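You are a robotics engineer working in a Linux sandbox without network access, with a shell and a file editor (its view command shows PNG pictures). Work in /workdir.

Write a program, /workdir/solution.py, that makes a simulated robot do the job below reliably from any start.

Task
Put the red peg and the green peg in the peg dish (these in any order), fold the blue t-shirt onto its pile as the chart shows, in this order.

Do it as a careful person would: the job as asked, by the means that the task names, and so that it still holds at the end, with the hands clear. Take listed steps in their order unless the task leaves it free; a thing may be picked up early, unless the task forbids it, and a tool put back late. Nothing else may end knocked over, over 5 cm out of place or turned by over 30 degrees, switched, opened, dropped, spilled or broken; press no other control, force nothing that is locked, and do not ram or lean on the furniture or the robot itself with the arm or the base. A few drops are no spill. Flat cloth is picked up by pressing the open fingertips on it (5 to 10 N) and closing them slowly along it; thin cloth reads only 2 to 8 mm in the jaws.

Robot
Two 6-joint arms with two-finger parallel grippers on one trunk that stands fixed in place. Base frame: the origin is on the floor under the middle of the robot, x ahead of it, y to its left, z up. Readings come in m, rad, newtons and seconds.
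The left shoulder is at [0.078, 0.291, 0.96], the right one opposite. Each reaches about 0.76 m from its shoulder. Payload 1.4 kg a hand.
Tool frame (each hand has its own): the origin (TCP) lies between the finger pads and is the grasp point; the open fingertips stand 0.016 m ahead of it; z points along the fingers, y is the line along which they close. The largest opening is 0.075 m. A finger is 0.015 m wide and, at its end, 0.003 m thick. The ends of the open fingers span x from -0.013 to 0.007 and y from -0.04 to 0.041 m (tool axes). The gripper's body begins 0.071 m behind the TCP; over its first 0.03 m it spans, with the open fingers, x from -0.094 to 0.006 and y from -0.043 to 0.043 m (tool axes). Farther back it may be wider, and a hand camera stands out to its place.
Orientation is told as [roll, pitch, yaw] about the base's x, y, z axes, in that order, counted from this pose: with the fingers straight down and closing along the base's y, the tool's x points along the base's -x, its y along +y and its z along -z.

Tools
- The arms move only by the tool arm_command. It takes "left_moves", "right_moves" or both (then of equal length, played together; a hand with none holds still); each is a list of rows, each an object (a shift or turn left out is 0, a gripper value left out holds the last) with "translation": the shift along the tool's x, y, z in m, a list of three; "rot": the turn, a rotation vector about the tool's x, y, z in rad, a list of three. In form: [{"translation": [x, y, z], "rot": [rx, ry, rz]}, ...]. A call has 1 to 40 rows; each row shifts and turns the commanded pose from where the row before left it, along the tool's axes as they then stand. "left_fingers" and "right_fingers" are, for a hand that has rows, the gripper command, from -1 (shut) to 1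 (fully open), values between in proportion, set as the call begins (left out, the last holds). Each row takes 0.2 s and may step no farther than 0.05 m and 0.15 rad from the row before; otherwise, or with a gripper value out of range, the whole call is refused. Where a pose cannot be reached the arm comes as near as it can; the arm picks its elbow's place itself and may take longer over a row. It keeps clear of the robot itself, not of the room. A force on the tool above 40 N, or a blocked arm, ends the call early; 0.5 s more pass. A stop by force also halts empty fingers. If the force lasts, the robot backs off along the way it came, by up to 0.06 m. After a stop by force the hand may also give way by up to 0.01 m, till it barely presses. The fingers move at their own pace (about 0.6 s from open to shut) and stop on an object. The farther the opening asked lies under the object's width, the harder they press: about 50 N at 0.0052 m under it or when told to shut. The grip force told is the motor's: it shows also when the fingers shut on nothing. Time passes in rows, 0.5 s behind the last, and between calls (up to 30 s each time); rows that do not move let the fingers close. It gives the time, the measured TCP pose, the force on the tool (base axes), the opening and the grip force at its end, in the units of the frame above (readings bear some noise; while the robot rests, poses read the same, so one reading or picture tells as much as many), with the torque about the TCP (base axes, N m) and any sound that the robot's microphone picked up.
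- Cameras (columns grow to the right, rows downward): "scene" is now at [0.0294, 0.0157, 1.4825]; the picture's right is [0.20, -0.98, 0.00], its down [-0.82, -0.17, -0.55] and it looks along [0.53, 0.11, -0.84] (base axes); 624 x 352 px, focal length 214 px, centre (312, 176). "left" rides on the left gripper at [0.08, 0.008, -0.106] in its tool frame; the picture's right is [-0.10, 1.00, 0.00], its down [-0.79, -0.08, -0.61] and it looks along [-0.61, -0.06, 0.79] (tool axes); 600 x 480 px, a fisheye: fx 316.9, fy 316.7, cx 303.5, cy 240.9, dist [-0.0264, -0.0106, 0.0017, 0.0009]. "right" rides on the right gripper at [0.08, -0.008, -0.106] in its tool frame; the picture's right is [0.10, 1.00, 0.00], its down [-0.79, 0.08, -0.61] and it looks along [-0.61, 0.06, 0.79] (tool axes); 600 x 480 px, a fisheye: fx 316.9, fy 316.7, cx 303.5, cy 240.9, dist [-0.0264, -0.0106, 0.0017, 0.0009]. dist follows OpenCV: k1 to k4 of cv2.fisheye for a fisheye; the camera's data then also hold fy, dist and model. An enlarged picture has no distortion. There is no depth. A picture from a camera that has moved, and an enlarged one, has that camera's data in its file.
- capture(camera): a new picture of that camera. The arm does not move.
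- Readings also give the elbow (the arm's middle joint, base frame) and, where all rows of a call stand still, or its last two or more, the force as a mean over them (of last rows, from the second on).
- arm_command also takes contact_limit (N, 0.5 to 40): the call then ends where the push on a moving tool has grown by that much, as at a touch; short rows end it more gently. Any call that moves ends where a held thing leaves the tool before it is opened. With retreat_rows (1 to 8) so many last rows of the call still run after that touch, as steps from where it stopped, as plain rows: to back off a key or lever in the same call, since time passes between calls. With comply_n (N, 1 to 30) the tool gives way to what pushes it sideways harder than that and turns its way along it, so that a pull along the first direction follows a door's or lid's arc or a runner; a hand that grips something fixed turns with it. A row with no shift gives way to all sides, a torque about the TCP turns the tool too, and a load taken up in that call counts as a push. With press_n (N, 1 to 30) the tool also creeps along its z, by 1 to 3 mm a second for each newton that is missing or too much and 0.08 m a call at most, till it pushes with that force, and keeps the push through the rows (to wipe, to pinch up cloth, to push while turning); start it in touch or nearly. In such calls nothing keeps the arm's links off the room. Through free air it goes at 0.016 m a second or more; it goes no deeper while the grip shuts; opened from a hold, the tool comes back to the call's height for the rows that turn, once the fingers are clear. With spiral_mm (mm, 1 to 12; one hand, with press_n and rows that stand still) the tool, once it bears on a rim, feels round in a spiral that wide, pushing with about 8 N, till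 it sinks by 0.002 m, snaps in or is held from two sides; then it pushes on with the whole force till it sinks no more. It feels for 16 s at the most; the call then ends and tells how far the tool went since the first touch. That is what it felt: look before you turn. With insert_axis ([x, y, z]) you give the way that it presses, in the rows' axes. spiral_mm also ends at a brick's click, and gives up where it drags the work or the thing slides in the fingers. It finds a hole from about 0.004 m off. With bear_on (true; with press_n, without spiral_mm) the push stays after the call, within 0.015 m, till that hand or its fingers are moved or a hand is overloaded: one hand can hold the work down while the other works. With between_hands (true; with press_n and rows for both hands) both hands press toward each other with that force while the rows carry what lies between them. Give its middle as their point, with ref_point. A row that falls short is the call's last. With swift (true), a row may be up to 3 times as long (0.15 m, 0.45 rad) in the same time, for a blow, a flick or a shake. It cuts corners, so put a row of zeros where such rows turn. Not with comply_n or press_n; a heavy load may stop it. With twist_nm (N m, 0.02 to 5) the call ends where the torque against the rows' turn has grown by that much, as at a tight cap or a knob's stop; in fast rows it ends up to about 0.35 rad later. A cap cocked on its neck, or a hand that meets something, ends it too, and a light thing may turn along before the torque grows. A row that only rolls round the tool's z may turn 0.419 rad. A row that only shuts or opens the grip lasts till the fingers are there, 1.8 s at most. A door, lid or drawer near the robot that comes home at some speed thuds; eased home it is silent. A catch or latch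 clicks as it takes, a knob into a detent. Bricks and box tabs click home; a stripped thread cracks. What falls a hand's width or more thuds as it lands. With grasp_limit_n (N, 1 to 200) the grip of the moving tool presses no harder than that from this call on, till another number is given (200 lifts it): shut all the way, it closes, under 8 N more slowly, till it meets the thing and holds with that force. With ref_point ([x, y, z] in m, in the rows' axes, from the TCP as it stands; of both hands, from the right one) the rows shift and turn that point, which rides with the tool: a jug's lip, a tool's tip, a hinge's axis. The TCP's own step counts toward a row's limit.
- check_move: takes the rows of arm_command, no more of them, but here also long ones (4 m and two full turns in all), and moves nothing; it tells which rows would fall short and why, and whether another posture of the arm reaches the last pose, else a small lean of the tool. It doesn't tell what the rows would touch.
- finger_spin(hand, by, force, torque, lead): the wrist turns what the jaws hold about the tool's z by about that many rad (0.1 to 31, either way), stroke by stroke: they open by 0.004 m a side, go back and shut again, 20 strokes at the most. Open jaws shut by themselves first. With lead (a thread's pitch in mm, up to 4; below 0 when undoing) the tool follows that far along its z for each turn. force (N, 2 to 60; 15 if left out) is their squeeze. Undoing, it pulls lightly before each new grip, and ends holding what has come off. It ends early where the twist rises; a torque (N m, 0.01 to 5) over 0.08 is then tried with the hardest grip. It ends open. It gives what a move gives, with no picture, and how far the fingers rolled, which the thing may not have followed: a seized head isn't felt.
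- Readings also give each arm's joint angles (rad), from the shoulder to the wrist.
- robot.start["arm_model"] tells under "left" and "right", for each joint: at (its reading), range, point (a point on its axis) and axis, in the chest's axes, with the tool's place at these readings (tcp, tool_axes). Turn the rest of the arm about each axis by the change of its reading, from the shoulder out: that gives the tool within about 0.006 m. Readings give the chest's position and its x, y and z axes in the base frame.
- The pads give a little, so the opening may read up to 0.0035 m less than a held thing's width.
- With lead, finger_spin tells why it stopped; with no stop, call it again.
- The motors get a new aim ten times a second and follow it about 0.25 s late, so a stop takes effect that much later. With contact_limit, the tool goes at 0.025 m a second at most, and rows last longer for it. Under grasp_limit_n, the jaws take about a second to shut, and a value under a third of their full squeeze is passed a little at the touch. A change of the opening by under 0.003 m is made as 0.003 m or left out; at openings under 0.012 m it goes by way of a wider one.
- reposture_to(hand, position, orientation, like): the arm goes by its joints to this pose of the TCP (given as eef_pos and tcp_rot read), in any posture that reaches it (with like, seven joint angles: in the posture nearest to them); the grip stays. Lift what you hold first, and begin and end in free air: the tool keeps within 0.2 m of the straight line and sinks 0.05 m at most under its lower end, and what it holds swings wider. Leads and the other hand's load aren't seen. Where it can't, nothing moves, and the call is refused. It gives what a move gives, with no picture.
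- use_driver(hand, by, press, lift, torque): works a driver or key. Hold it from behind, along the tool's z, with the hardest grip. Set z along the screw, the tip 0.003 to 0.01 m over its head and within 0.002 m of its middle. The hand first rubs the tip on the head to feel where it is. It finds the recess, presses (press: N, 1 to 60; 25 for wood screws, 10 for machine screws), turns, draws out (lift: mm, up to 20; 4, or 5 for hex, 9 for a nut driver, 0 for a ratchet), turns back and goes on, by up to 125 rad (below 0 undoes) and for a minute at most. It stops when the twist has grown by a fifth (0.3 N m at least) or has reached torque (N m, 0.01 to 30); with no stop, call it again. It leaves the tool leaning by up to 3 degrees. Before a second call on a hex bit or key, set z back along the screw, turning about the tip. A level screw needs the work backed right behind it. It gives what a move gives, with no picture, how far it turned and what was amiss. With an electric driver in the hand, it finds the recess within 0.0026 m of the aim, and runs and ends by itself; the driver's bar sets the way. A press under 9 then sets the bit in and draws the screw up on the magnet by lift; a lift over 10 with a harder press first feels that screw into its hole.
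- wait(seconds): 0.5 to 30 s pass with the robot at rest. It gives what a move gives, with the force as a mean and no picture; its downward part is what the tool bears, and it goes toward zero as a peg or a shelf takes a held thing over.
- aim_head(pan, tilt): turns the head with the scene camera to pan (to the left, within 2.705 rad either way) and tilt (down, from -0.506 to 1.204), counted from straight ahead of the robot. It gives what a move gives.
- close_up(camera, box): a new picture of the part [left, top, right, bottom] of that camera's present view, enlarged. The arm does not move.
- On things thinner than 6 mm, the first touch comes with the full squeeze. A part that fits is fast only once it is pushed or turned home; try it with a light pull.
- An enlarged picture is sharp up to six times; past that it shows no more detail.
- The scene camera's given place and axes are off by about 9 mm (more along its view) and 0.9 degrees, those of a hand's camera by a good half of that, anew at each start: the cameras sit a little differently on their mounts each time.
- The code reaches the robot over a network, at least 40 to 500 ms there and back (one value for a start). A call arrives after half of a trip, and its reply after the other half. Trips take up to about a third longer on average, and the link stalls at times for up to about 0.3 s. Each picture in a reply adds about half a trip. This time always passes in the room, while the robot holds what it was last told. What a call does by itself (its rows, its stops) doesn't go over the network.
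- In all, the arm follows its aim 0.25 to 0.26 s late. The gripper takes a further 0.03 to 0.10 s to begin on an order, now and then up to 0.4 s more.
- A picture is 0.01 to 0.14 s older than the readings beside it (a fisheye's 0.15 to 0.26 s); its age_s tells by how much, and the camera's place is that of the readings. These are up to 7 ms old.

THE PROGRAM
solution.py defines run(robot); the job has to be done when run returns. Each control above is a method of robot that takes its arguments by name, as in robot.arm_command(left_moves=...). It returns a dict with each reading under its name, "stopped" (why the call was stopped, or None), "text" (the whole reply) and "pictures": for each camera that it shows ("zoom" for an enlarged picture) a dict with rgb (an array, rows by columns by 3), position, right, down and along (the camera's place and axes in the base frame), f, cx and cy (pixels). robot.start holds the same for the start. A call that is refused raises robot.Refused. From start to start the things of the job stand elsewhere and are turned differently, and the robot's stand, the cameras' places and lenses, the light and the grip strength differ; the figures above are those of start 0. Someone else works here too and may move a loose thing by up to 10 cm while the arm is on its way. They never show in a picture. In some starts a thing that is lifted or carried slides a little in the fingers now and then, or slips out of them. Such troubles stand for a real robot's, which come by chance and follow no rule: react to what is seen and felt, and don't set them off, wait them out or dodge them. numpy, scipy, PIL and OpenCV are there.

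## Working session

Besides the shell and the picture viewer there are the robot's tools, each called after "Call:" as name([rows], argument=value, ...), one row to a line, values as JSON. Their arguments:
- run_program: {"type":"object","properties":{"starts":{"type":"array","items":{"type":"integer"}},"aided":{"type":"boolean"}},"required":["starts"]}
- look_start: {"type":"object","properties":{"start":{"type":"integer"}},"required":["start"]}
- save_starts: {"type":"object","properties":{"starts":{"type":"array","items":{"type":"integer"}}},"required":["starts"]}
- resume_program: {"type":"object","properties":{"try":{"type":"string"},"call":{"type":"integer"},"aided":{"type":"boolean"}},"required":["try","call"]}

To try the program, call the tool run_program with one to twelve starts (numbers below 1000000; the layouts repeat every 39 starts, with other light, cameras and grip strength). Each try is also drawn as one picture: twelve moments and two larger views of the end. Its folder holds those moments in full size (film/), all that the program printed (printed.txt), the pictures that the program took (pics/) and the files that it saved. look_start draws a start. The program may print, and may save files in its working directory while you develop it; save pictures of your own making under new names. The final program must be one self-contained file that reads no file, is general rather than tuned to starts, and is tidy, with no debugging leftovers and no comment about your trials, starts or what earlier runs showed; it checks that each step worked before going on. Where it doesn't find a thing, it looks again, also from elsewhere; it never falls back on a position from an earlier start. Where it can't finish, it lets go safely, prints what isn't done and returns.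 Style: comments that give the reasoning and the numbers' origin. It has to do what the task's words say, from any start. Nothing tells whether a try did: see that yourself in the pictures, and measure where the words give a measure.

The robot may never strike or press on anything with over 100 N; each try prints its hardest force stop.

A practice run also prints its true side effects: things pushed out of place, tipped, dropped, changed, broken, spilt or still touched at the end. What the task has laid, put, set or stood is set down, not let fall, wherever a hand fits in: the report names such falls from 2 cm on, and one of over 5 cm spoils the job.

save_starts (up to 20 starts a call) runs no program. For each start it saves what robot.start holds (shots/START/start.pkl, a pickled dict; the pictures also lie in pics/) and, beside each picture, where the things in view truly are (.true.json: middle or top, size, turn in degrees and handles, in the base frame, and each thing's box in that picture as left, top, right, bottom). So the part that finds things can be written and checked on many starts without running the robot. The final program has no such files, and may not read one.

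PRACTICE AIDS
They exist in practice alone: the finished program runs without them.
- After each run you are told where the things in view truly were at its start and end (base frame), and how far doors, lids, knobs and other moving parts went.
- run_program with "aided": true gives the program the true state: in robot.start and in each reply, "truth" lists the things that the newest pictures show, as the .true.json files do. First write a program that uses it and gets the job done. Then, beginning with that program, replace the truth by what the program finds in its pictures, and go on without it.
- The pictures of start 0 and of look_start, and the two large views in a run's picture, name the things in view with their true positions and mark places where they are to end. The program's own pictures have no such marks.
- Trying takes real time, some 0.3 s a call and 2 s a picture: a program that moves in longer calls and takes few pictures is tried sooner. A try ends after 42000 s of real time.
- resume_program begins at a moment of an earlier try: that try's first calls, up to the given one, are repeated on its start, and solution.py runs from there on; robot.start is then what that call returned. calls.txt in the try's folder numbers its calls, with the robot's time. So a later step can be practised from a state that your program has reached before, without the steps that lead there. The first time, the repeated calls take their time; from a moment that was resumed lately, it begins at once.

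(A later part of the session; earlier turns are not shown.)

Call:
run_program(starts=[27,28,30,31,32,34,35,37,38,20,8,22], aided=true)

```text
start 27: the program ran to its end; ended at 55 s after 44 calls; force stops 1, the hardest at 40 N; side effects: none; picture: runs/011_start27/film.png
truly, at the start (base frame, m): peg middle [0.293, 0.205, 0.748], turned -89.0 degrees; peg dish top [0.48, 0.38, 0.744], turned -90.0 degrees; peg middle [0.305, -0.292, 0.748], turned -67.0 degrees; blue t-shirt middle [0.456, 0.034, 0.766], its own corners (two of the hem, then the upper outer ends) [[0.472, 0.024, 0.741], [0.45, 0.087, 0.741], [0.435, 0.126, 0.745], [0.507, -0.051, 0.741]], the middle of its top edge [0.477, 0.147, 0.741], 24% lying open; peg dish middle [0.48, 0.38, 0.755], turned -90.0 degrees; folded blue t-shirt middle [0.508, -0.268, 0.771], turned -111.0 degrees; folded blue t-shirt middle [0.514, -0.275, 0.75], turned -114.0 degrees
truly, at the end (base frame, m): peg middle [0.47, 0.401, 0.752], turned 2.0 degrees; peg dish top [0.48, 0.38, 0.744], turned -90.0 degrees; peg middle [0.476, 0.366, 0.752], turned 7.0 degrees; blue t-shirt middle [0.456, 0.034, 0.766], its own corners (two of the hem, then the upper outer ends) [[0.472, 0.024, 0.741], [0.45, 0.087, 0.741], [0.435, 0.126, 0.745], [0.507, -0.051, 0.741]], the middle of its top edge [0.478, 0.147, 0.741], 24% lying open

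start 28: the program ran to its end; ended at 69 s after 44 calls; force stops 0; side effects: none; picture: runs/011_start28/film.png
truly, at the start (base frame, m): peg middle [0.342, 0.282, 0.748], turned 41.0 degrees; peg dish top [0.53, 0.38, 0.744], turned -90.0 degrees; peg middle [0.356, -0.228, 0.748], turned 123.0 degrees; blue t-shirt middle [0.514, 0.058, 0.766], its own corners (two of the hem, then the upper outer ends) [[0.533, 0.057, 0.741], [0.485, 0.103, 0.741], [0.454, 0.132, 0.745], [0.597, 0.005, 0.741]], the middle of its top edge [0.483, 0.169, 0.741], 24% lying open; peg dish middle [0.53, 0.38, 0.755], turned -90.0 degrees
truly, at the end (base frame, m): peg middle [0.529, 0.394, 0.752], turned -5.0 degrees; peg dish top [0.529, 0.375, 0.744], turned -90.0 degrees; peg middle [0.524, 0.354, 0.752], turned 174.0 degrees; blue t-shirt middle [0.514, 0.058, 0.766], its own corners (two of the hem, then the upper outer ends) [[0.533, 0.057, 0.741], [0.485, 0.103, 0.741], [0.454, 0.132, 0.745], [0.597, 0.005, 0.741]], the middle of its top edge [0.483, 0.169, 0.741], 24% lying open

start 30: the program ran to its end; ended at 38 s after 30 calls; force stops 0; side effects: none; picture: runs/011_start30/film.png
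truly, at the start (base frame, m): peg middle [0.35, 0.026, 0.748], turned 12.0 degrees; peg dish top [0.415, 0.263, 0.744], turned -99.0 degrees; peg middle [0.384, -0.15, 0.748], turned 47.0 degrees; blue t-shirt middle [0.513, -0.035, 0.766], its own corners (two of the hem, then the upper outer ends) [[0.531, -0.042, 0.741], [0.497, 0.016, 0.741], [0.475, 0.052, 0.745], [0.579, -0.109, 0.741]], the middle of its top edge [0.513, 0.08, 0.741], 24% lying open; peg dish middle [0.415, 0.263, 0.755], turned -99.0 degrees; folded blue t-shirt middle [0.533, -0.399, 0.771], turned -90.0 degrees; folded blue t-shirt middle [0.543, -0.407, 0.75], turned -93.0 degrees
truly, at the end (base frame, m): peg middle [0.408, 0.283, 0.752], turned -12.0 degrees; peg dish top [0.414, 0.259, 0.744], turned -100.0 degrees; peg middle [0.398, 0.24, 0.752], turned -14.0 degrees; blue t-shirt middle [0.513, -0.035, 0.765], its own corners (two of the hem, then the upper outer ends) [[0.531, -0.042, 0.741], [0.497, 0.016, 0.741], [0.475, 0.052, 0.745], [0.579, -0.109, 0.741]], the middle of its top edge [0.513, 0.08, 0.741], 24% lying open; peg dish middle [0.414, 0.259, 0.755], turned -100.0 degrees

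start 31: the program ran to its end; ended at 53 s after 30 calls; force stops 0; side effects: none; picture: runs/011_start31/film.png
truly, at the start (base frame, m): peg middle [0.355, 0.331, 0.748], turned -139.0 degrees; peg dish top [0.411, 0.55, 0.744], turned -131.0 degrees; peg middle [0.477, -0.014, 0.748], turned 83.0 degrees; blue t-shirt middle [0.556, 0.15, 0.766], its own corners (two of the hem, then the upper outer ends) [[0.574, 0.146, 0.741], [0.532, 0.198, 0.741], [0.505, 0.23, 0.745], [0.632, 0.088, 0.741]], the middle of its top edge [0.538, 0.264, 0.741], 24% lying open; peg dish middle [0.411, 0.55, 0.755], turned -131.0 degrees; folded blue t-shirt middle [0.513, -0.254, 0.771], turned -112.0 degrees; folded blue t-shirt middle [0.519, -0.261, 0.75], turned -115.0 degrees
truly, at the end (base frame, m): peg middle [0.395, 0.529, 0.752], turned 138.0 degrees; peg dish top [0.411, 0.55, 0.744], turned -131.0 degrees; peg middle [0.425, 0.562, 0.752], turned 137.0 degrees; blue t-shirt middle [0.556, 0.15, 0.766], its own corners (two of the hem, then the upper outer ends) [[0.574, 0.146, 0.741], [0.532, 0.198, 0.741], [0.505, 0.23, 0.745], [0.632, 0.088, 0.741]], the middle of its top edge [0.538, 0.264, 0.741], 24% lying open; peg dish middle [0.411, 0.55, 0.755], turned -131.0 degrees

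start 32: the program ran to its end; ended at 89 s after 77 calls; force stops 0; side effects: none; picture: runs/011_start32/film.png
truly, at the start (base frame, m): peg middle [0.211, 0.211, 0.748], turned 130.0 degrees; peg dish top [0.38, 0.38, 0.744], turned -90.0 degrees; peg middle [0.186, 0.04, 0.748], turned -125.0 degrees; blue t-shirt middle [0.403, -0.017, 0.766], its own corners (two of the hem, then the upper outer ends) [[0.421, -0.02, 0.741], [0.376, 0.029, 0.741], [0.346, 0.059, 0.745], [0.483, -0.074, 0.741]], the middle of its top edge [0.377, 0.095, 0.741], 24% lying open; peg dish middle [0.38, 0.38, 0.755], turned -90.0 degrees; folded blue t-shirt middle [0.432, -0.347, 0.771], turned -88.0 degrees; folded blue t-shirt middle [0.443, -0.354, 0.75], turned -91.0 degrees
truly, at the end (base frame, m): peg middle [0.339, 0.384, 0.752], turned -81.0 degrees; peg dish top [0.372, 0.383, 0.744], turned -88.0 degrees; peg middle [0.186, 0.04, 0.748], turned -125.0 degrees; blue t-shirt middle [0.403, -0.017, 0.766], its own corners (two of the hem, then the upper outer ends) [[0.421, -0.02, 0.741], [0.376, 0.029, 0.741], [0.346, 0.059, 0.745], [0.483, -0.074, 0.741]], the middle of its top edge [0.377, 0.095, 0.741], 24% lying open; peg dish middle [0.372, 0.383, 0.755], turned -88.0 degrees

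start 34: the program ran to its end; ended at 48 s after 29 calls; force stops 0; side effects: none; picture: runs/011_start34/film.png
truly, at the start (base frame, m): peg middle [0.373, 0.312, 0.748], turned 176.0 degrees; peg dish top [0.53, 0.53, 0.744], turned -90.0 degrees; peg middle [0.363, 0.021, 0.748], turned -121.0 degrees; blue t-shirt middle [0.545, 0.198, 0.766], its own corners (two of the hem, then the upper outer ends) [[0.564, 0.195, 0.741], [0.52, 0.246, 0.741], [0.492, 0.277, 0.745], [0.623, 0.138, 0.741]], the middle of its top edge [0.524, 0.312, 0.741], 24% lying open; folded blue t-shirt middle [0.569, -0.102, 0.771], turned -104.0 degrees; folded blue t-shirt middle [0.577, -0.113, 0.75], turned -106.0 degrees
truly, at the end (base frame, m): peg middle [0.531, 0.501, 0.752], turned -177.0 degrees; peg dish top [0.531, 0.524, 0.744], turned -90.0 degrees; peg middle [0.527, 0.545, 0.752], turned 5.0 degrees; blue t-shirt middle [0.545, 0.198, 0.766], its own corners (two of the hem, then the upper outer ends) [[0.564, 0.195, 0.741], [0.52, 0.246, 0.741], [0.492, 0.277, 0.745], [0.623, 0.138, 0.741]], the middle of its top edge [0.524, 0.312, 0.741], 24% lying open

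start 35: the program ran to its end; ended at 53 s after 41 calls; force stops 0; side effects: none; picture: runs/011_start35/film.png
truly, at the start (base frame, m): peg middle [0.393, 0.521, 0.748], turned 55.0 degrees; peg dish top [0.53, 0.43, 0.744], turned -90.0 degrees; peg middle [0.498, -0.102, 0.748], turned 87.0 degrees; blue t-shirt middle [0.486, 0.079, 0.766], its own corners (two of the hem, then the upper outer ends) [[0.504, 0.072, 0.741], [0.47, 0.13, 0.741], [0.448, 0.166, 0.745], [0.553, 0.006, 0.741]], the middle of its top edge [0.485, 0.194, 0.741], 24% lying open; folded blue t-shirt middle [0.565, -0.337, 0.771], turned -59.0 degrees; folded blue t-shirt middle [0.577, -0.342, 0.75], turned -62.0 degrees; peg dish middle [0.53, 0.43, 0.755], turned -90.0 degrees
truly, at the end (base frame, m): peg middle [0.526, 0.407, 0.752], turned 2.0 degrees; peg dish top [0.529, 0.436, 0.744], turned -90.0 degrees; peg middle [0.537, 0.46, 0.752], turned 6.0 degrees; blue t-shirt middle [0.486, 0.079, 0.766], its own corners (two of the hem, then the upper outer ends) [[0.504, 0.072, 0.741], [0.47, 0.13, 0.741], [0.448, 0.166, 0.745], [0.553, 0.006, 0.741]], the middle of its top edge [0.485, 0.194, 0.741], 24% lying open

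start 37: the program ran to its end; ended at 56 s after 37 calls; force stops 0; side effects: none; picture: runs/011_start37/film.png
truly, at the start (base frame, m): peg middle [0.302, 0.229, 0.748], turned -150.0 degrees; peg dish top [0.43, 0.38, 0.744], turned -90.0 degrees; peg middle [0.357, -0.149, 0.748], turned -32.0 degrees; blue t-shirt middle [0.447, 0.0, 0.766], its own corners (two of the hem, then the upper outer ends) [[0.465, -0.005, 0.741], [0.425, 0.049, 0.741], [0.4, 0.082, 0.745], [0.52, -0.066, 0.741]], the middle of its top edge [0.434, 0.114, 0.741], 24% lying open; folded blue t-shirt middle [0.414, -0.383, 0.771], turned -102.0 degrees; folded blue t-shirt middle [0.422, -0.397, 0.75], turned -104.0 degrees; peg dish middle [0.43, 0.38, 0.755], turned -90.0 degrees
truly, at the end (base frame, m): peg middle [0.422, 0.36, 0.752], turned 176.0 degrees; peg dish top [0.43, 0.383, 0.744], turned -90.0 degrees; peg middle [0.42, 0.404, 0.752], turned -8.0 degrees; blue t-shirt middle [0.447, 0.0, 0.766], its own corners (two of the hem, then the upper outer ends) [[0.465, -0.005, 0.741], [0.425, 0.049, 0.741], [0.4, 0.082, 0.745], [0.52, -0.066, 0.741]], the middle of its top edge [0.434, 0.114, 0.741], 24% lying open; folded blue t-shirt middle [0.414, -0.383, 0.771], turned -102.0 degrees; folded blue t-shirt middle [0.422, -0.397, 0.75], turned -104.0 degrees; peg dish middle [0.43, 0.383, 0.755], turned -90.0 degrees

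start 38: the program ran to its end; ended at 85 s after 61 calls; force stops 0; side effects: none; picture: runs/011_start38/film.png
truly, at the start (base frame, m): peg middle [0.257, -0.106, 0.748], turned 66.0 degrees; peg dish top [0.43, 0.28, 0.744], turned -90.0 degrees; peg middle [0.382, -0.269, 0.748], turned -4.0 degrees; blue t-shirt middle [0.429, -0.063, 0.766], its own corners (two of the hem, then the upper outer ends) [[0.447, -0.068, 0.741], [0.408, -0.014, 0.741], [0.382, 0.02, 0.745], [0.502, -0.13, 0.741]], the middle of its top edge [0.417, 0.051, 0.741], 24% lying open; folded blue t-shirt middle [0.446, -0.42, 0.771], turned -88.0 degrees; folded blue t-shirt middle [0.457, -0.427, 0.75], turned -91.0 degrees; peg dish middle [0.43, 0.28, 0.755], turned -90.0 degrees
truly, at the end (base frame, m): peg middle [0.418, 0.302, 0.752], turned 179.0 degrees; peg dish top [0.43, 0.28, 0.744], turned -90.0 degrees; peg middle [0.423, 0.258, 0.752], turned -2.0 degrees; blue t-shirt middle [0.429, -0.063, 0.766], its own corners (two of the hem, then the upper outer ends) [[0.447, -0.068, 0.741], [0.408, -0.014, 0.741], [0.382, 0.02, 0.745], [0.502, -0.13, 0.741]], the middle of its top edge [0.417, 0.051, 0.741], 24% lying open; folded blue t-shirt middle [0.446, -0.42, 0.771], turned -88.0 degrees; folded blue t-shirt middle [0.457, -0.427, 0.75], turned -91.0 degrees; peg dish middle [0.43, 0.28, 0.755], turned -90.0 degrees

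start 20: the program ran to its end; ended at 74 s after 54 calls; force stops 2, the hardest at 40 N; side effects: none; picture: runs/011_start20/film.png
truly, at the start (base frame, m): peg middle [0.34, 0.169, 0.748], turned 128.0 degrees; peg dish top [0.357, 0.332, 0.744], turned 127.0 degrees; peg middle [0.367, -0.409, 0.748], turned -99.0 degrees; blue t-shirt middle [0.457, -0.08, 0.766], its own corners (two of the hem, then the upper outer ends) [[0.473, -0.091, 0.741], [0.453, -0.027, 0.741], [0.44, 0.013, 0.745], [0.505, -0.167, 0.741]], the middle of its top edge [0.483, 0.032, 0.741], 24% lying open; peg dish middle [0.357, 0.332, 0.755], turned 127.0 degrees
truly, at the end (base frame, m): peg middle [0.338, 0.32, 0.752], turned 131.0 degrees; peg dish top [0.357, 0.332, 0.744], turned 127.0 degrees; peg middle [0.366, 0.344, 0.752], turned -50.0 degrees; blue t-shirt middle [0.457, -0.08, 0.766], its own corners (two of the hem, then the upper outer ends) [[0.473, -0.091, 0.741], [0.453, -0.027, 0.741], [0.44, 0.013, 0.745], [0.505, -0.167, 0.741]], the middle of its top edge [0.483, 0.032, 0.741], 24% lying open; peg dish middle [0.357, 0.332, 0.755], turned 127.0 degrees

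start 8: the program ran to its end; ended at 46 s after 37 calls; force stops 1, the hardest at 40 N; side effects: none; picture: runs/011_start8/film.png
truly, at the start (base frame, m): peg middle [0.364, 0.373, 0.748], turned -116.0 degrees; peg dish top [0.251, 0.532, 0.744], turned -97.0 degrees; peg middle [0.243, -0.265, 0.748], turned -115.0 degrees; blue t-shirt middle [0.454, 0.163, 0.766], its own corners (two of the hem, then the upper outer ends) [[0.472, 0.156, 0.741], [0.438, 0.214, 0.741], [0.416, 0.25, 0.745], [0.521, 0.09, 0.741]], the middle of its top edge [0.453, 0.278, 0.741], 24% lying open; folded blue t-shirt middle [0.417, -0.224, 0.771], turned -77.0 degrees; folded blue t-shirt middle [0.431, -0.223, 0.75], turned -80.0 degrees; peg dish middle [0.251, 0.532, 0.755], turned -97.0 degrees
truly, at the end (base frame, m): peg middle [0.254, 0.543, 0.752], turned 175.0 degrees; peg dish top [0.25, 0.529, 0.744], turned -96.0 degrees; peg middle [0.244, 0.484, 0.752], turned -4.0 degrees; blue t-shirt middle [0.454, 0.163, 0.766], its own corners (two of the hem, then the upper outer ends) [[0.472, 0.156, 0.741], [0.438, 0.214, 0.741], [0.416, 0.25, 0.745], [0.521, 0.09, 0.741]], the middle of its top edge [0.453, 0.278, 0.741], 24% lying open; peg dish middle [0.25, 0.529, 0.755], turned -96.0 degrees; folded blue t-shirt middle [0.417, -0.224, 0.771], turned -77.0 degrees

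start 22: the program ran to its end; ended at 160 s after 115 calls; force stops 1, the hardest at 40 N; side effects: none; picture: runs/011_start22/film.png
truly, at the start (base frame, m): peg middle [0.384, 0.111, 0.748], turned 177.0 degrees; peg dish top [0.607, 0.21, 0.744], turned -171.0 degrees; peg middle [0.244, -0.173, 0.748], turned 50.0 degrees; blue t-shirt middle [0.422, -0.186, 0.766], its own corners (two of the hem, then the upper outer ends) [[0.428, -0.204, 0.741], [0.45, -0.141, 0.741], [0.463, -0.101, 0.745], [0.408, -0.284, 0.741]], the middle of its top edge [0.509, -0.112, 0.741], 24% lying open; folded blue t-shirt middle [0.109, -0.406, 0.771], turned -141.0 degrees; folding chart middle [0.622, -0.43, 0.873], turned -118.0 degrees; folded blue t-shirt middle [0.106, -0.423, 0.75], turned -143.0 degrees
truly, at the end (base frame, m): peg middle [0.56, 0.203, 0.752], turned -82.0 degrees; peg dish top [0.603, 0.21, 0.744], turned -171.0 degrees; peg middle [0.244, -0.173, 0.748], turned 50.0 degrees; blue t-shirt middle [0.422, -0.186, 0.766], its own corners (two of the hem, then the upper outer ends) [[0.428, -0.204, 0.741], [0.45, -0.141, 0.741], [0.463, -0.101, 0.745], [0.408, -0.284, 0.741]], the middle of its top edge [0.509, -0.112, 0.741], 24% lying open; folded blue t-shirt middle [0.109, -0.406, 0.771], turned -141.0 degrees; folded blue t-shirt middle [0.106, -0.423, 0.75], turned -143.0 degrees
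```

```bash
cd /workdir; for d in runs/011_*; do echo "== $d $(grep -c 'PEGS DONE' $d/log.txt) $(tail -n 2 $d/log.txt | head -1 | cut -c1-60)"; grep -E -B2 '!!' $d/log.txt | cut -c1-260 | head -12; done; grep -E "# (peg|dish)" runs/011_start{32,38,22}/log.txt | sed 's/np.float64//g; s/array//g' | cut -c10-170 | head -40
```

```text
== runs/011_start20 1       !! stops so far: 2, the hardest at 40 N
  6 t=8.1 cpu 0.1 real 4 arm_command left_moves=3 left_fingers=0.12
      l p=[0.34  0.171 0.756] F=[-0.3, 0.0, -0.5] w=0.042
      !! stops so far: 1, the hardest at 40 N
      !! stopped in row 3 (left hand): the force on the tool passed its limit at 40 N (the readings are from after the stop); the commanded pose is now the measured one
--
  7 t=9.0 cpu 0.0 real 2 arm_command left_moves=1 left_fingers=0.12
      l p=[0.34  0.171 0.755] F=[0.4, -0.6, 8.1] w=0.042
      !! stops so far: 1, the hardest at 40 N
--
  8 t=11.5 cpu 0.0 real 7 arm_command left_moves=1 left_fingers=-1.0 grasp_limit_n=25
      l p=[0.34  0.17  0.755] F=[-1.5, 0.6, 7.4] w=0.0
      !! stops so far: 1, the hardest at 40 N
== runs/011_start22 1 <run_path>.Trouble: the pegs are not in the dish
  6 t=7.4 cpu 0.1 real 4 arm_command left_moves=4 left_fingers=0.12
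      l p=[0.378 0.117 0.758] F=[-0.2, 0.4, 1.9] w=0.042
      !! stops so far: 1, the hardest at 40 N
      !! stopped in row 4 (left hand): the force on the tool passed its limit at 40 N (the readings are from after the stop); the commanded pose is now the measured one
--
  7 t=8.1 cpu 0.0 real 2 arm_command left_moves=1 left_fingers=0.12
      l p=[0.379 0.117 0.757] F=[0.5, 0.2, 7.3] w=0.042
      !! stops so far: 1, the hardest at 40 N
--
  8 t=10.5 cpu 0.0 real 8 arm_command left_moves=1 left_fingers=-1.0 grasp_limit_n=25
      l p=[0.379 0.113 0.757] F=[-0.5, -0.4, 7.3] w=0.0141
      !! stops so far: 1, the hardest at 40 N
== runs/011_start27 1       !! stops so far: 1, the hardest at 40 N
 23 t=30.4 cpu 0.0 real 9 arm_command right_moves=4
      r p=[ 0.336 -0.076  0.757] F=[-0.1, -0.3, 1.5] w=0.0137
      !! stops so far: 1, the hardest at 40 N
      !! stopped in row 4 (right hand): the force on the tool passed its limit at 40 N (the readings are from after the stop); the commanded pose is now the measured one
--
 24 t=31.2 cpu 0.0 real 3 arm_command right_moves=1
      r p=[ 0.336 -0.076  0.756] F=[-0.1, 0.5, 6.7] w=0.0137
      !! stops so far: 1, the hardest at 40 N
--
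 25 t=32.6 cpu 0.0 real 11 arm_command right_moves=1 right_fingers=-0.15 grasp_limit_n=200
      r p=[ 0.336 -0.076  0.757] F=[0.0, -0.4, -0.1] w=0.0317
      !! stops so far: 1, the hardest at 40 N
== runs/011_start28 1       r p=[ 0.164 -0.471  1.044] F=[1.5, -1.5, 1.0] w=0.032
== runs/011_start30 1       r p=[ 0.162 -0.474  1.04 ] F=[1.7, -1.8, 2.1] w=0.0749
== runs/011_start31 1       r p=[ 0.162 -0.473  1.042] F=[2.1, -1.5, 1.7] w=0.075
== runs/011_start32 1 <run_path>.Trouble: the pegs are not in the dish
  4 t=6.3 cpu 0.6 real 6 arm_command left_moves=8 left_fingers=1.0 swift=True
      l p=[0.208 0.192 0.825] F=[-1.1, 0.8, 1.4] w=0.075
      !! left hand out of reach, approached as far as the arm can: row 8 (row 8: the arm would meet the robot's body; short by 0.009 m and 0.035 rad)
--
 18 t=25.0 cpu 0.4 real 7 arm_command right_moves=10 right_fingers=1.0 swift=True
      r p=[0.209 0.032 0.837] F=[-2.1, -2.0, 0.3] w=0.075
      !! right hand out of reach, approached as far as the arm can: row 10 (row 10: the arm would meet the robot's body; short by 0.035 m and 0.105 rad)
--
 21 t=30.3 cpu 0.0 real 5 arm_command left_moves=8 left_fingers=1.0 swift=True
      l p=[0.246 0.092 0.865] F=[0.0, 0.2, -0.6] w=0.0745
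      !! stops so far: 1
      !! stopped in row 8 (left hand): the arm was blocked (arm near the robot's body); the commanded pose is now the measured one
== runs/011_start34 1       r p=[ 0.159 -0.473  1.04 ] F=[1.8, -1.4, 1.7] w=0.075
== runs/011_start35 1       r p=[ 0.159 -0.471  1.04 ] F=[1.3, -2.4, 2.7] w=0.032
== runs/011_start37 1       r p=[ 0.16  -0.473  1.04 ] F=[2.8, -1.3, 3.0] w=0.0749
== runs/011_start38 1       !! stops so far: 1
  8 t=10.4 cpu 0.1 real 3 arm_command left_moves=4 left_fingers=0.12
      l p=[ 0.252 -0.12   0.817] F=[-0.4, 0.9, 0.8] w=0.042
      !! left hand out of reach, approached as far as the arm can: row 1 (row 1: the arm would meet the robot's body; short by 0.014 m and 0.0 rad)
--
 10 t=12.9 cpu 0.0 real 2 arm_command left_moves=3 left_fingers=0.12
      l p=[ 0.253 -0.127  0.903] F=[-0.5, 0.1, 0.3] w=0.042
      !! left hand out of reach, approached as far as the arm can: row 2 (row 2: joint 4 at its end (1 is at the shoulder); short by 0.007 m and 0.0 rad)
--
 13 t=17.7 cpu 0.0 real 2 arm_command left_moves=12 swift=True
      l p=[ 0.278 -0.108  0.894] F=[-1.4, 2.6, -2.0] w=0.0414
      !! left hand out of reach, approached as far as the arm can: row 1 (row 1: joint 4 at its end (1 is at the shoulder); short by 0.023 m and 0.035 rad)
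--
== runs/011_start8 1       !! stops so far: 2, the hardest at 40 N
 17 t=22.3 cpu 0.4 real 7 arm_command left_moves=13 left_fingers=1.0 swift=True
      l p=[ 0.258 -0.237  0.844] F=[2.1, -2.3, -0.3] w=0.0751
      !! stops so far: 1
      !! stopped in row 13 (left hand): the arm was blocked (arm near the robot's body); the commanded pose is now the measured one
--
 19 t=23.4 cpu 0.1 real 2 arm_command left_moves=1 left_fingers=1.0 swift=True
      l p=[ 0.258 -0.233  0.824] F=[2.8, -6.6, -0.6] w=0.0751
      !! stops so far: 1
--
 21 t=24.6 cpu 0.1 real 2 arm_command left_moves=2 left_fingers=1.0 swift=True
      l p=[ 0.255 -0.214  0.837] F=[0.9, -1.1, 0.9] w=0.0751
      !! stops so far: 1
start32/log.txt:   # peg red (([0.206, 0.195]), (2.2736492699022737)) hand 0 dish True seen (([0.21 , 0.215]), (2.236356752219394))
start32/log.txt:   # dish [0.371 0.355] (([0.377, 0.373]), ([0.118, 0.126]), (1.5707963267948966))
start32/log.txt:   # peg green (([0.189, 0.036]), (1.1616516353989106)) hand 1 dish False seen (([0.181, 0.045]), (0.9015959857247504))
start32/log.txt:   # peg green (([0.181, 0.045]), (0.9015959857247504)) hand 0 dish False seen (([0.181, 0.038]), (0.9107550605041429))
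start32/log.txt:   # peg green (([0.188, 0.034]), (1.1353885552670047)) hand 1 dish False seen (([0.178, 0.048]), (0.9259413820180211))
start32/log.txt:   # peg green (([0.178, 0.048]), (0.9259413820180211)) hand 0 dish False seen (([0.18 , 0.037]), (0.9190683715198794))
start32/log.txt:   # peg green (([0.189, 0.035]), (1.2021288416104121)) hand 1 dish False seen (([0.182, 0.047]), (0.9143780819394847))
start32/log.txt:   # peg green (([0.182, 0.047]), (0.9143780819394847)) hand 0 dish False seen (([0.18 , 0.038]), (0.9109647758174435))
start32/log.txt:   # peg green (([0.189, 0.035]), (1.1006687151560939)) hand 1 dish False seen None
start32/log.txt:   # peg green (([0.189, 0.035]), (1.1505529862424693)) hand 1 dish False seen None
start32/log.txt:   # peg green (([0.188, 0.034]), (1.1612684634394694)) hand 1 dish False seen None
start32/log.txt:   # peg green (([0.189, 0.035]), (1.1263808047886277)) hand 1 dish False seen None
start32/log.txt:   # peg green (([0.189, 0.035]), (1.1659644503452267)) hand 1 dish False seen None
start32/log.txt:   # peg green (([0.188, 0.035]), (1.1949126635442011)) hand 1 dish False seen None
start38/log.txt:   # peg red (([ 0.245, -0.092]), (1.1243199128324401)) hand 0 dish True seen (([ 0.253, -0.116]), (1.1678662683644638))
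start38/log.txt:   # peg red (([ 0.253, -0.116]), (1.1678662683644638)) hand 0 dish True seen (([ 0.251, -0.117]), (1.1570931431822502))
start38/log.txt:   # peg red (([ 0.244, -0.094]), (1.1364057742561346)) hand 0 dish True seen (([ 0.246, -0.13 ]), (1.3179536031225594))
start38/log.txt:   # peg red (([ 0.246, -0.13 ]), (1.3179536031225594)) hand 0 dish True seen (([ 0.252, -0.117]), (1.1573229146108526))
start38/log.txt:   # dish [0.417 0.295] (([0.431, 0.281]), ([0.122, 0.13 ]), (1.5707963267948966))
start38/log.txt:   # peg green (([ 0.374, -0.259]), (3.0273339673120074)) hand 1 dish False seen (([ 0.382, -0.269]), (3.0185491086360328))
start38/log.txt:   # peg green (([ 0.473, -0.265]), (3.068115926873568)) hand 1 dish False seen (([ 0.478, -0.276]), (3.02418839910775))
start38/log.txt:   # peg green (([0.303, 0.056]), (-2.883020022345948)) hand 0 dish True seen (([0.306, 0.034]), (-2.861210560404291))
start38/log.txt:   # dish [0.417 0.295] (([0.432, 0.281]), ([0.124, 0.13 ]), (1.5707963267948966))
start22/log.txt:   # peg red (([0.385, 0.1  ]), (3.0671706850701237)) hand 0 dish True seen (([0.381, 0.116]), (3.1059217941417554))
start22/log.txt:   # dish [0.611 0.201] (([0.597, 0.207]), ([0.113, 0.119]), (0.14189698459446154))
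start22/log.txt:   # peg green (([ 0.249, -0.189]), (0.8405273219730586)) hand 0 dish True seen (([ 0.242, -0.158]), (0.8413052568023544))
start22/log.txt:   # peg green (([ 0.242, -0.158]), (0.8413052568023544)) hand 0 dish True seen (([ 0.243, -0.152]), (0.8593380033042777))
start22/log.txt:   # peg green (([ 0.249, -0.189]), (0.8397484565248511)) hand 0 dish True seen (([ 0.241, -0.159]), (0.8441365088130596))
start22/log.txt:   # peg green (([ 0.241, -0.159]), (0.8441365088130596)) hand 0 dish True seen (([ 0.242, -0.155]), (0.859182814219383))
start22/log.txt:   # peg green (([ 0.249, -0.189]), (0.8480563585281473)) hand 0 dish True seen (([ 0.239, -0.158]), (0.8508576425859202))
start22/log.txt:   # peg green (([ 0.239, -0.158]), (0.8508576425859202)) hand 0 dish True seen (([ 0.239, -0.154]), (0.8529880745719215))
start22/log.txt:   # peg green (([ 0.249, -0.188]), (0.8394337068041151)) hand 0 dish True seen (([ 0.24 , -0.158]), (0.8553608621750272))
start22/log.txt:   # peg green (([ 0.24 , -0.158]), (0.8553608621750272)) hand 0 dish True seen (([ 0.241, -0.155]), (0.8567955912994452))
start22/log.txt:   # peg green (([ 0.249, -0.189]), (0.8368074547085942)) hand 0 dish True seen (([ 0.24 , -0.157]), (0.8431211059666045))
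start22/log.txt:   # peg green (([ 0.24 , -0.157]), (0.8431211059666045)) hand 0 dish True seen (([ 0.241, -0.153]), (0.8522343901210487))
start22/log.txt:   # peg green (([ 0.249, -0.188]), (0.8381939765666523)) hand 0 dish True seen (([ 0.24 , -0.155]), (0.8418890846508001))
start22/log.txt:   # peg green (([ 0.24 , -0.155]), (0.8418890846508001)) hand 0 dish True seen (([ 0.241, -0.156]), (0.8569824235508499))
start22/log.txt:   # peg green (([ 0.249, -0.189]), (0.8405273219730586)) hand 0 dish True seen (([ 0.24 , -0.154]), (0.8476663019501756))
start22/log.txt:   # peg green (([ 0.24 , -0.154]), (0.8476663019501756)) hand 0 dish True seen (([ 0.241, -0.153]), (0.8628764963254685))
start22/log.txt:   # peg green (([ 0.249, -0.188]), (0.8452418248649798)) hand 0 dish True seen (([ 0.239, -0.154]), (0.8395720334426939))
```

```bash
cd /workdir && ls -la && wc -l p/*.py tools/*.py sim/*.py && cat build.sh emu.sh e.py
```

```text
total 96
drwxr-xr-x 11 agent agent  4096 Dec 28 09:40 .
drwxr-xr-x 22 root  root   4096 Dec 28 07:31 ..
-rwxr-xr-x  1 agent agent   131 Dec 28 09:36 build.sh
-rw-r--r--  1 agent agent   460 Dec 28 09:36 e.py
-rwxr-xr-x  1 agent agent   205 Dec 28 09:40 emu.sh
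drwxr-xr-x  2 agent agent  4096 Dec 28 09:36 p
drwxr-xr-x  2 agent agent  4096 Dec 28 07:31 pics
drwxr-xr-x 64 agent agent  4096 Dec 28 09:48 runs
drwxr-xr-x 41 agent agent  4096 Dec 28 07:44 shots
drwxr-xr-x  2 agent agent  4096 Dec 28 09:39 sim
-rw-r--r--  1 agent agent 38637 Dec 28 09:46 solution.py
drwxr-xr-x  2 agent agent  4096 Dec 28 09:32 src
drwxr-xr-x  3 agent agent  4096 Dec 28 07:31 start0
drwxr-xr-x  2 agent agent  4096 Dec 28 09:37 tools
drwxr-xr-x  2 agent agent  4096 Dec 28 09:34 view
   48 p/a_head.py
   82 p/b_kin.py
  161 p/c_plan.py
  156 p/d_see.py
  162 p/e_arms.py
  135 p/f_pegs.py
   32 tools/coll.py
   28 tools/dev.py
   26 tools/fake.py
    8 tools/load.py
   20 tools/mklay.py
   16 tools/prog.py
   17 tools/sheet.py
   22 tools/stiff.py
   96 sim/cloth.py
   55 sim/draw.py
  168 sim/emu.py
  185 sim/jit.py
    8 sim/mkheap.py
   14 sim/t1.py
    9 sim/t2.py
   11 sim/t3.py
 1459 total
#!/bin/bash
# development build: parts + dev aids + experiment
cd /workdir; cat p/[a-y]_*.py tools/dev.py ${1:-e.py} > solution.py
#!/bin/bash
# two at a time
cd /workdir; export OMP_NUM_THREADS=1 OPENBLAS_NUM_THREADS=1; cp solution.py /tmp/sol_$$.py; export SOL=/tmp/sol_$$.py
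printf '%s\n' "$@" | xargs -P2 -n1 python sim/emu.py 2>&1
def main(robot):
    body = Body(robot); table = Table(body)
    _pk.dump(robot.truth, open('truth.pkl', 'wb'))
    put_pegs(body, table); note('PEGS DONE')
    p, R, _ = forward(RIGHT, PARK[RIGHT]); p = p + [0.1, 0.05, 0]
    r = robot.reposture_to(hand='right', position=p.tolist(), orientation=Rotation.from_matrix(R @ DOWN.T).as_euler('xyz').tolist())
    body.reading = r; body.aim[RIGHT] = inverse(RIGHT, p, R); note(p, body.pose(RIGHT)[0]); body.park()
```

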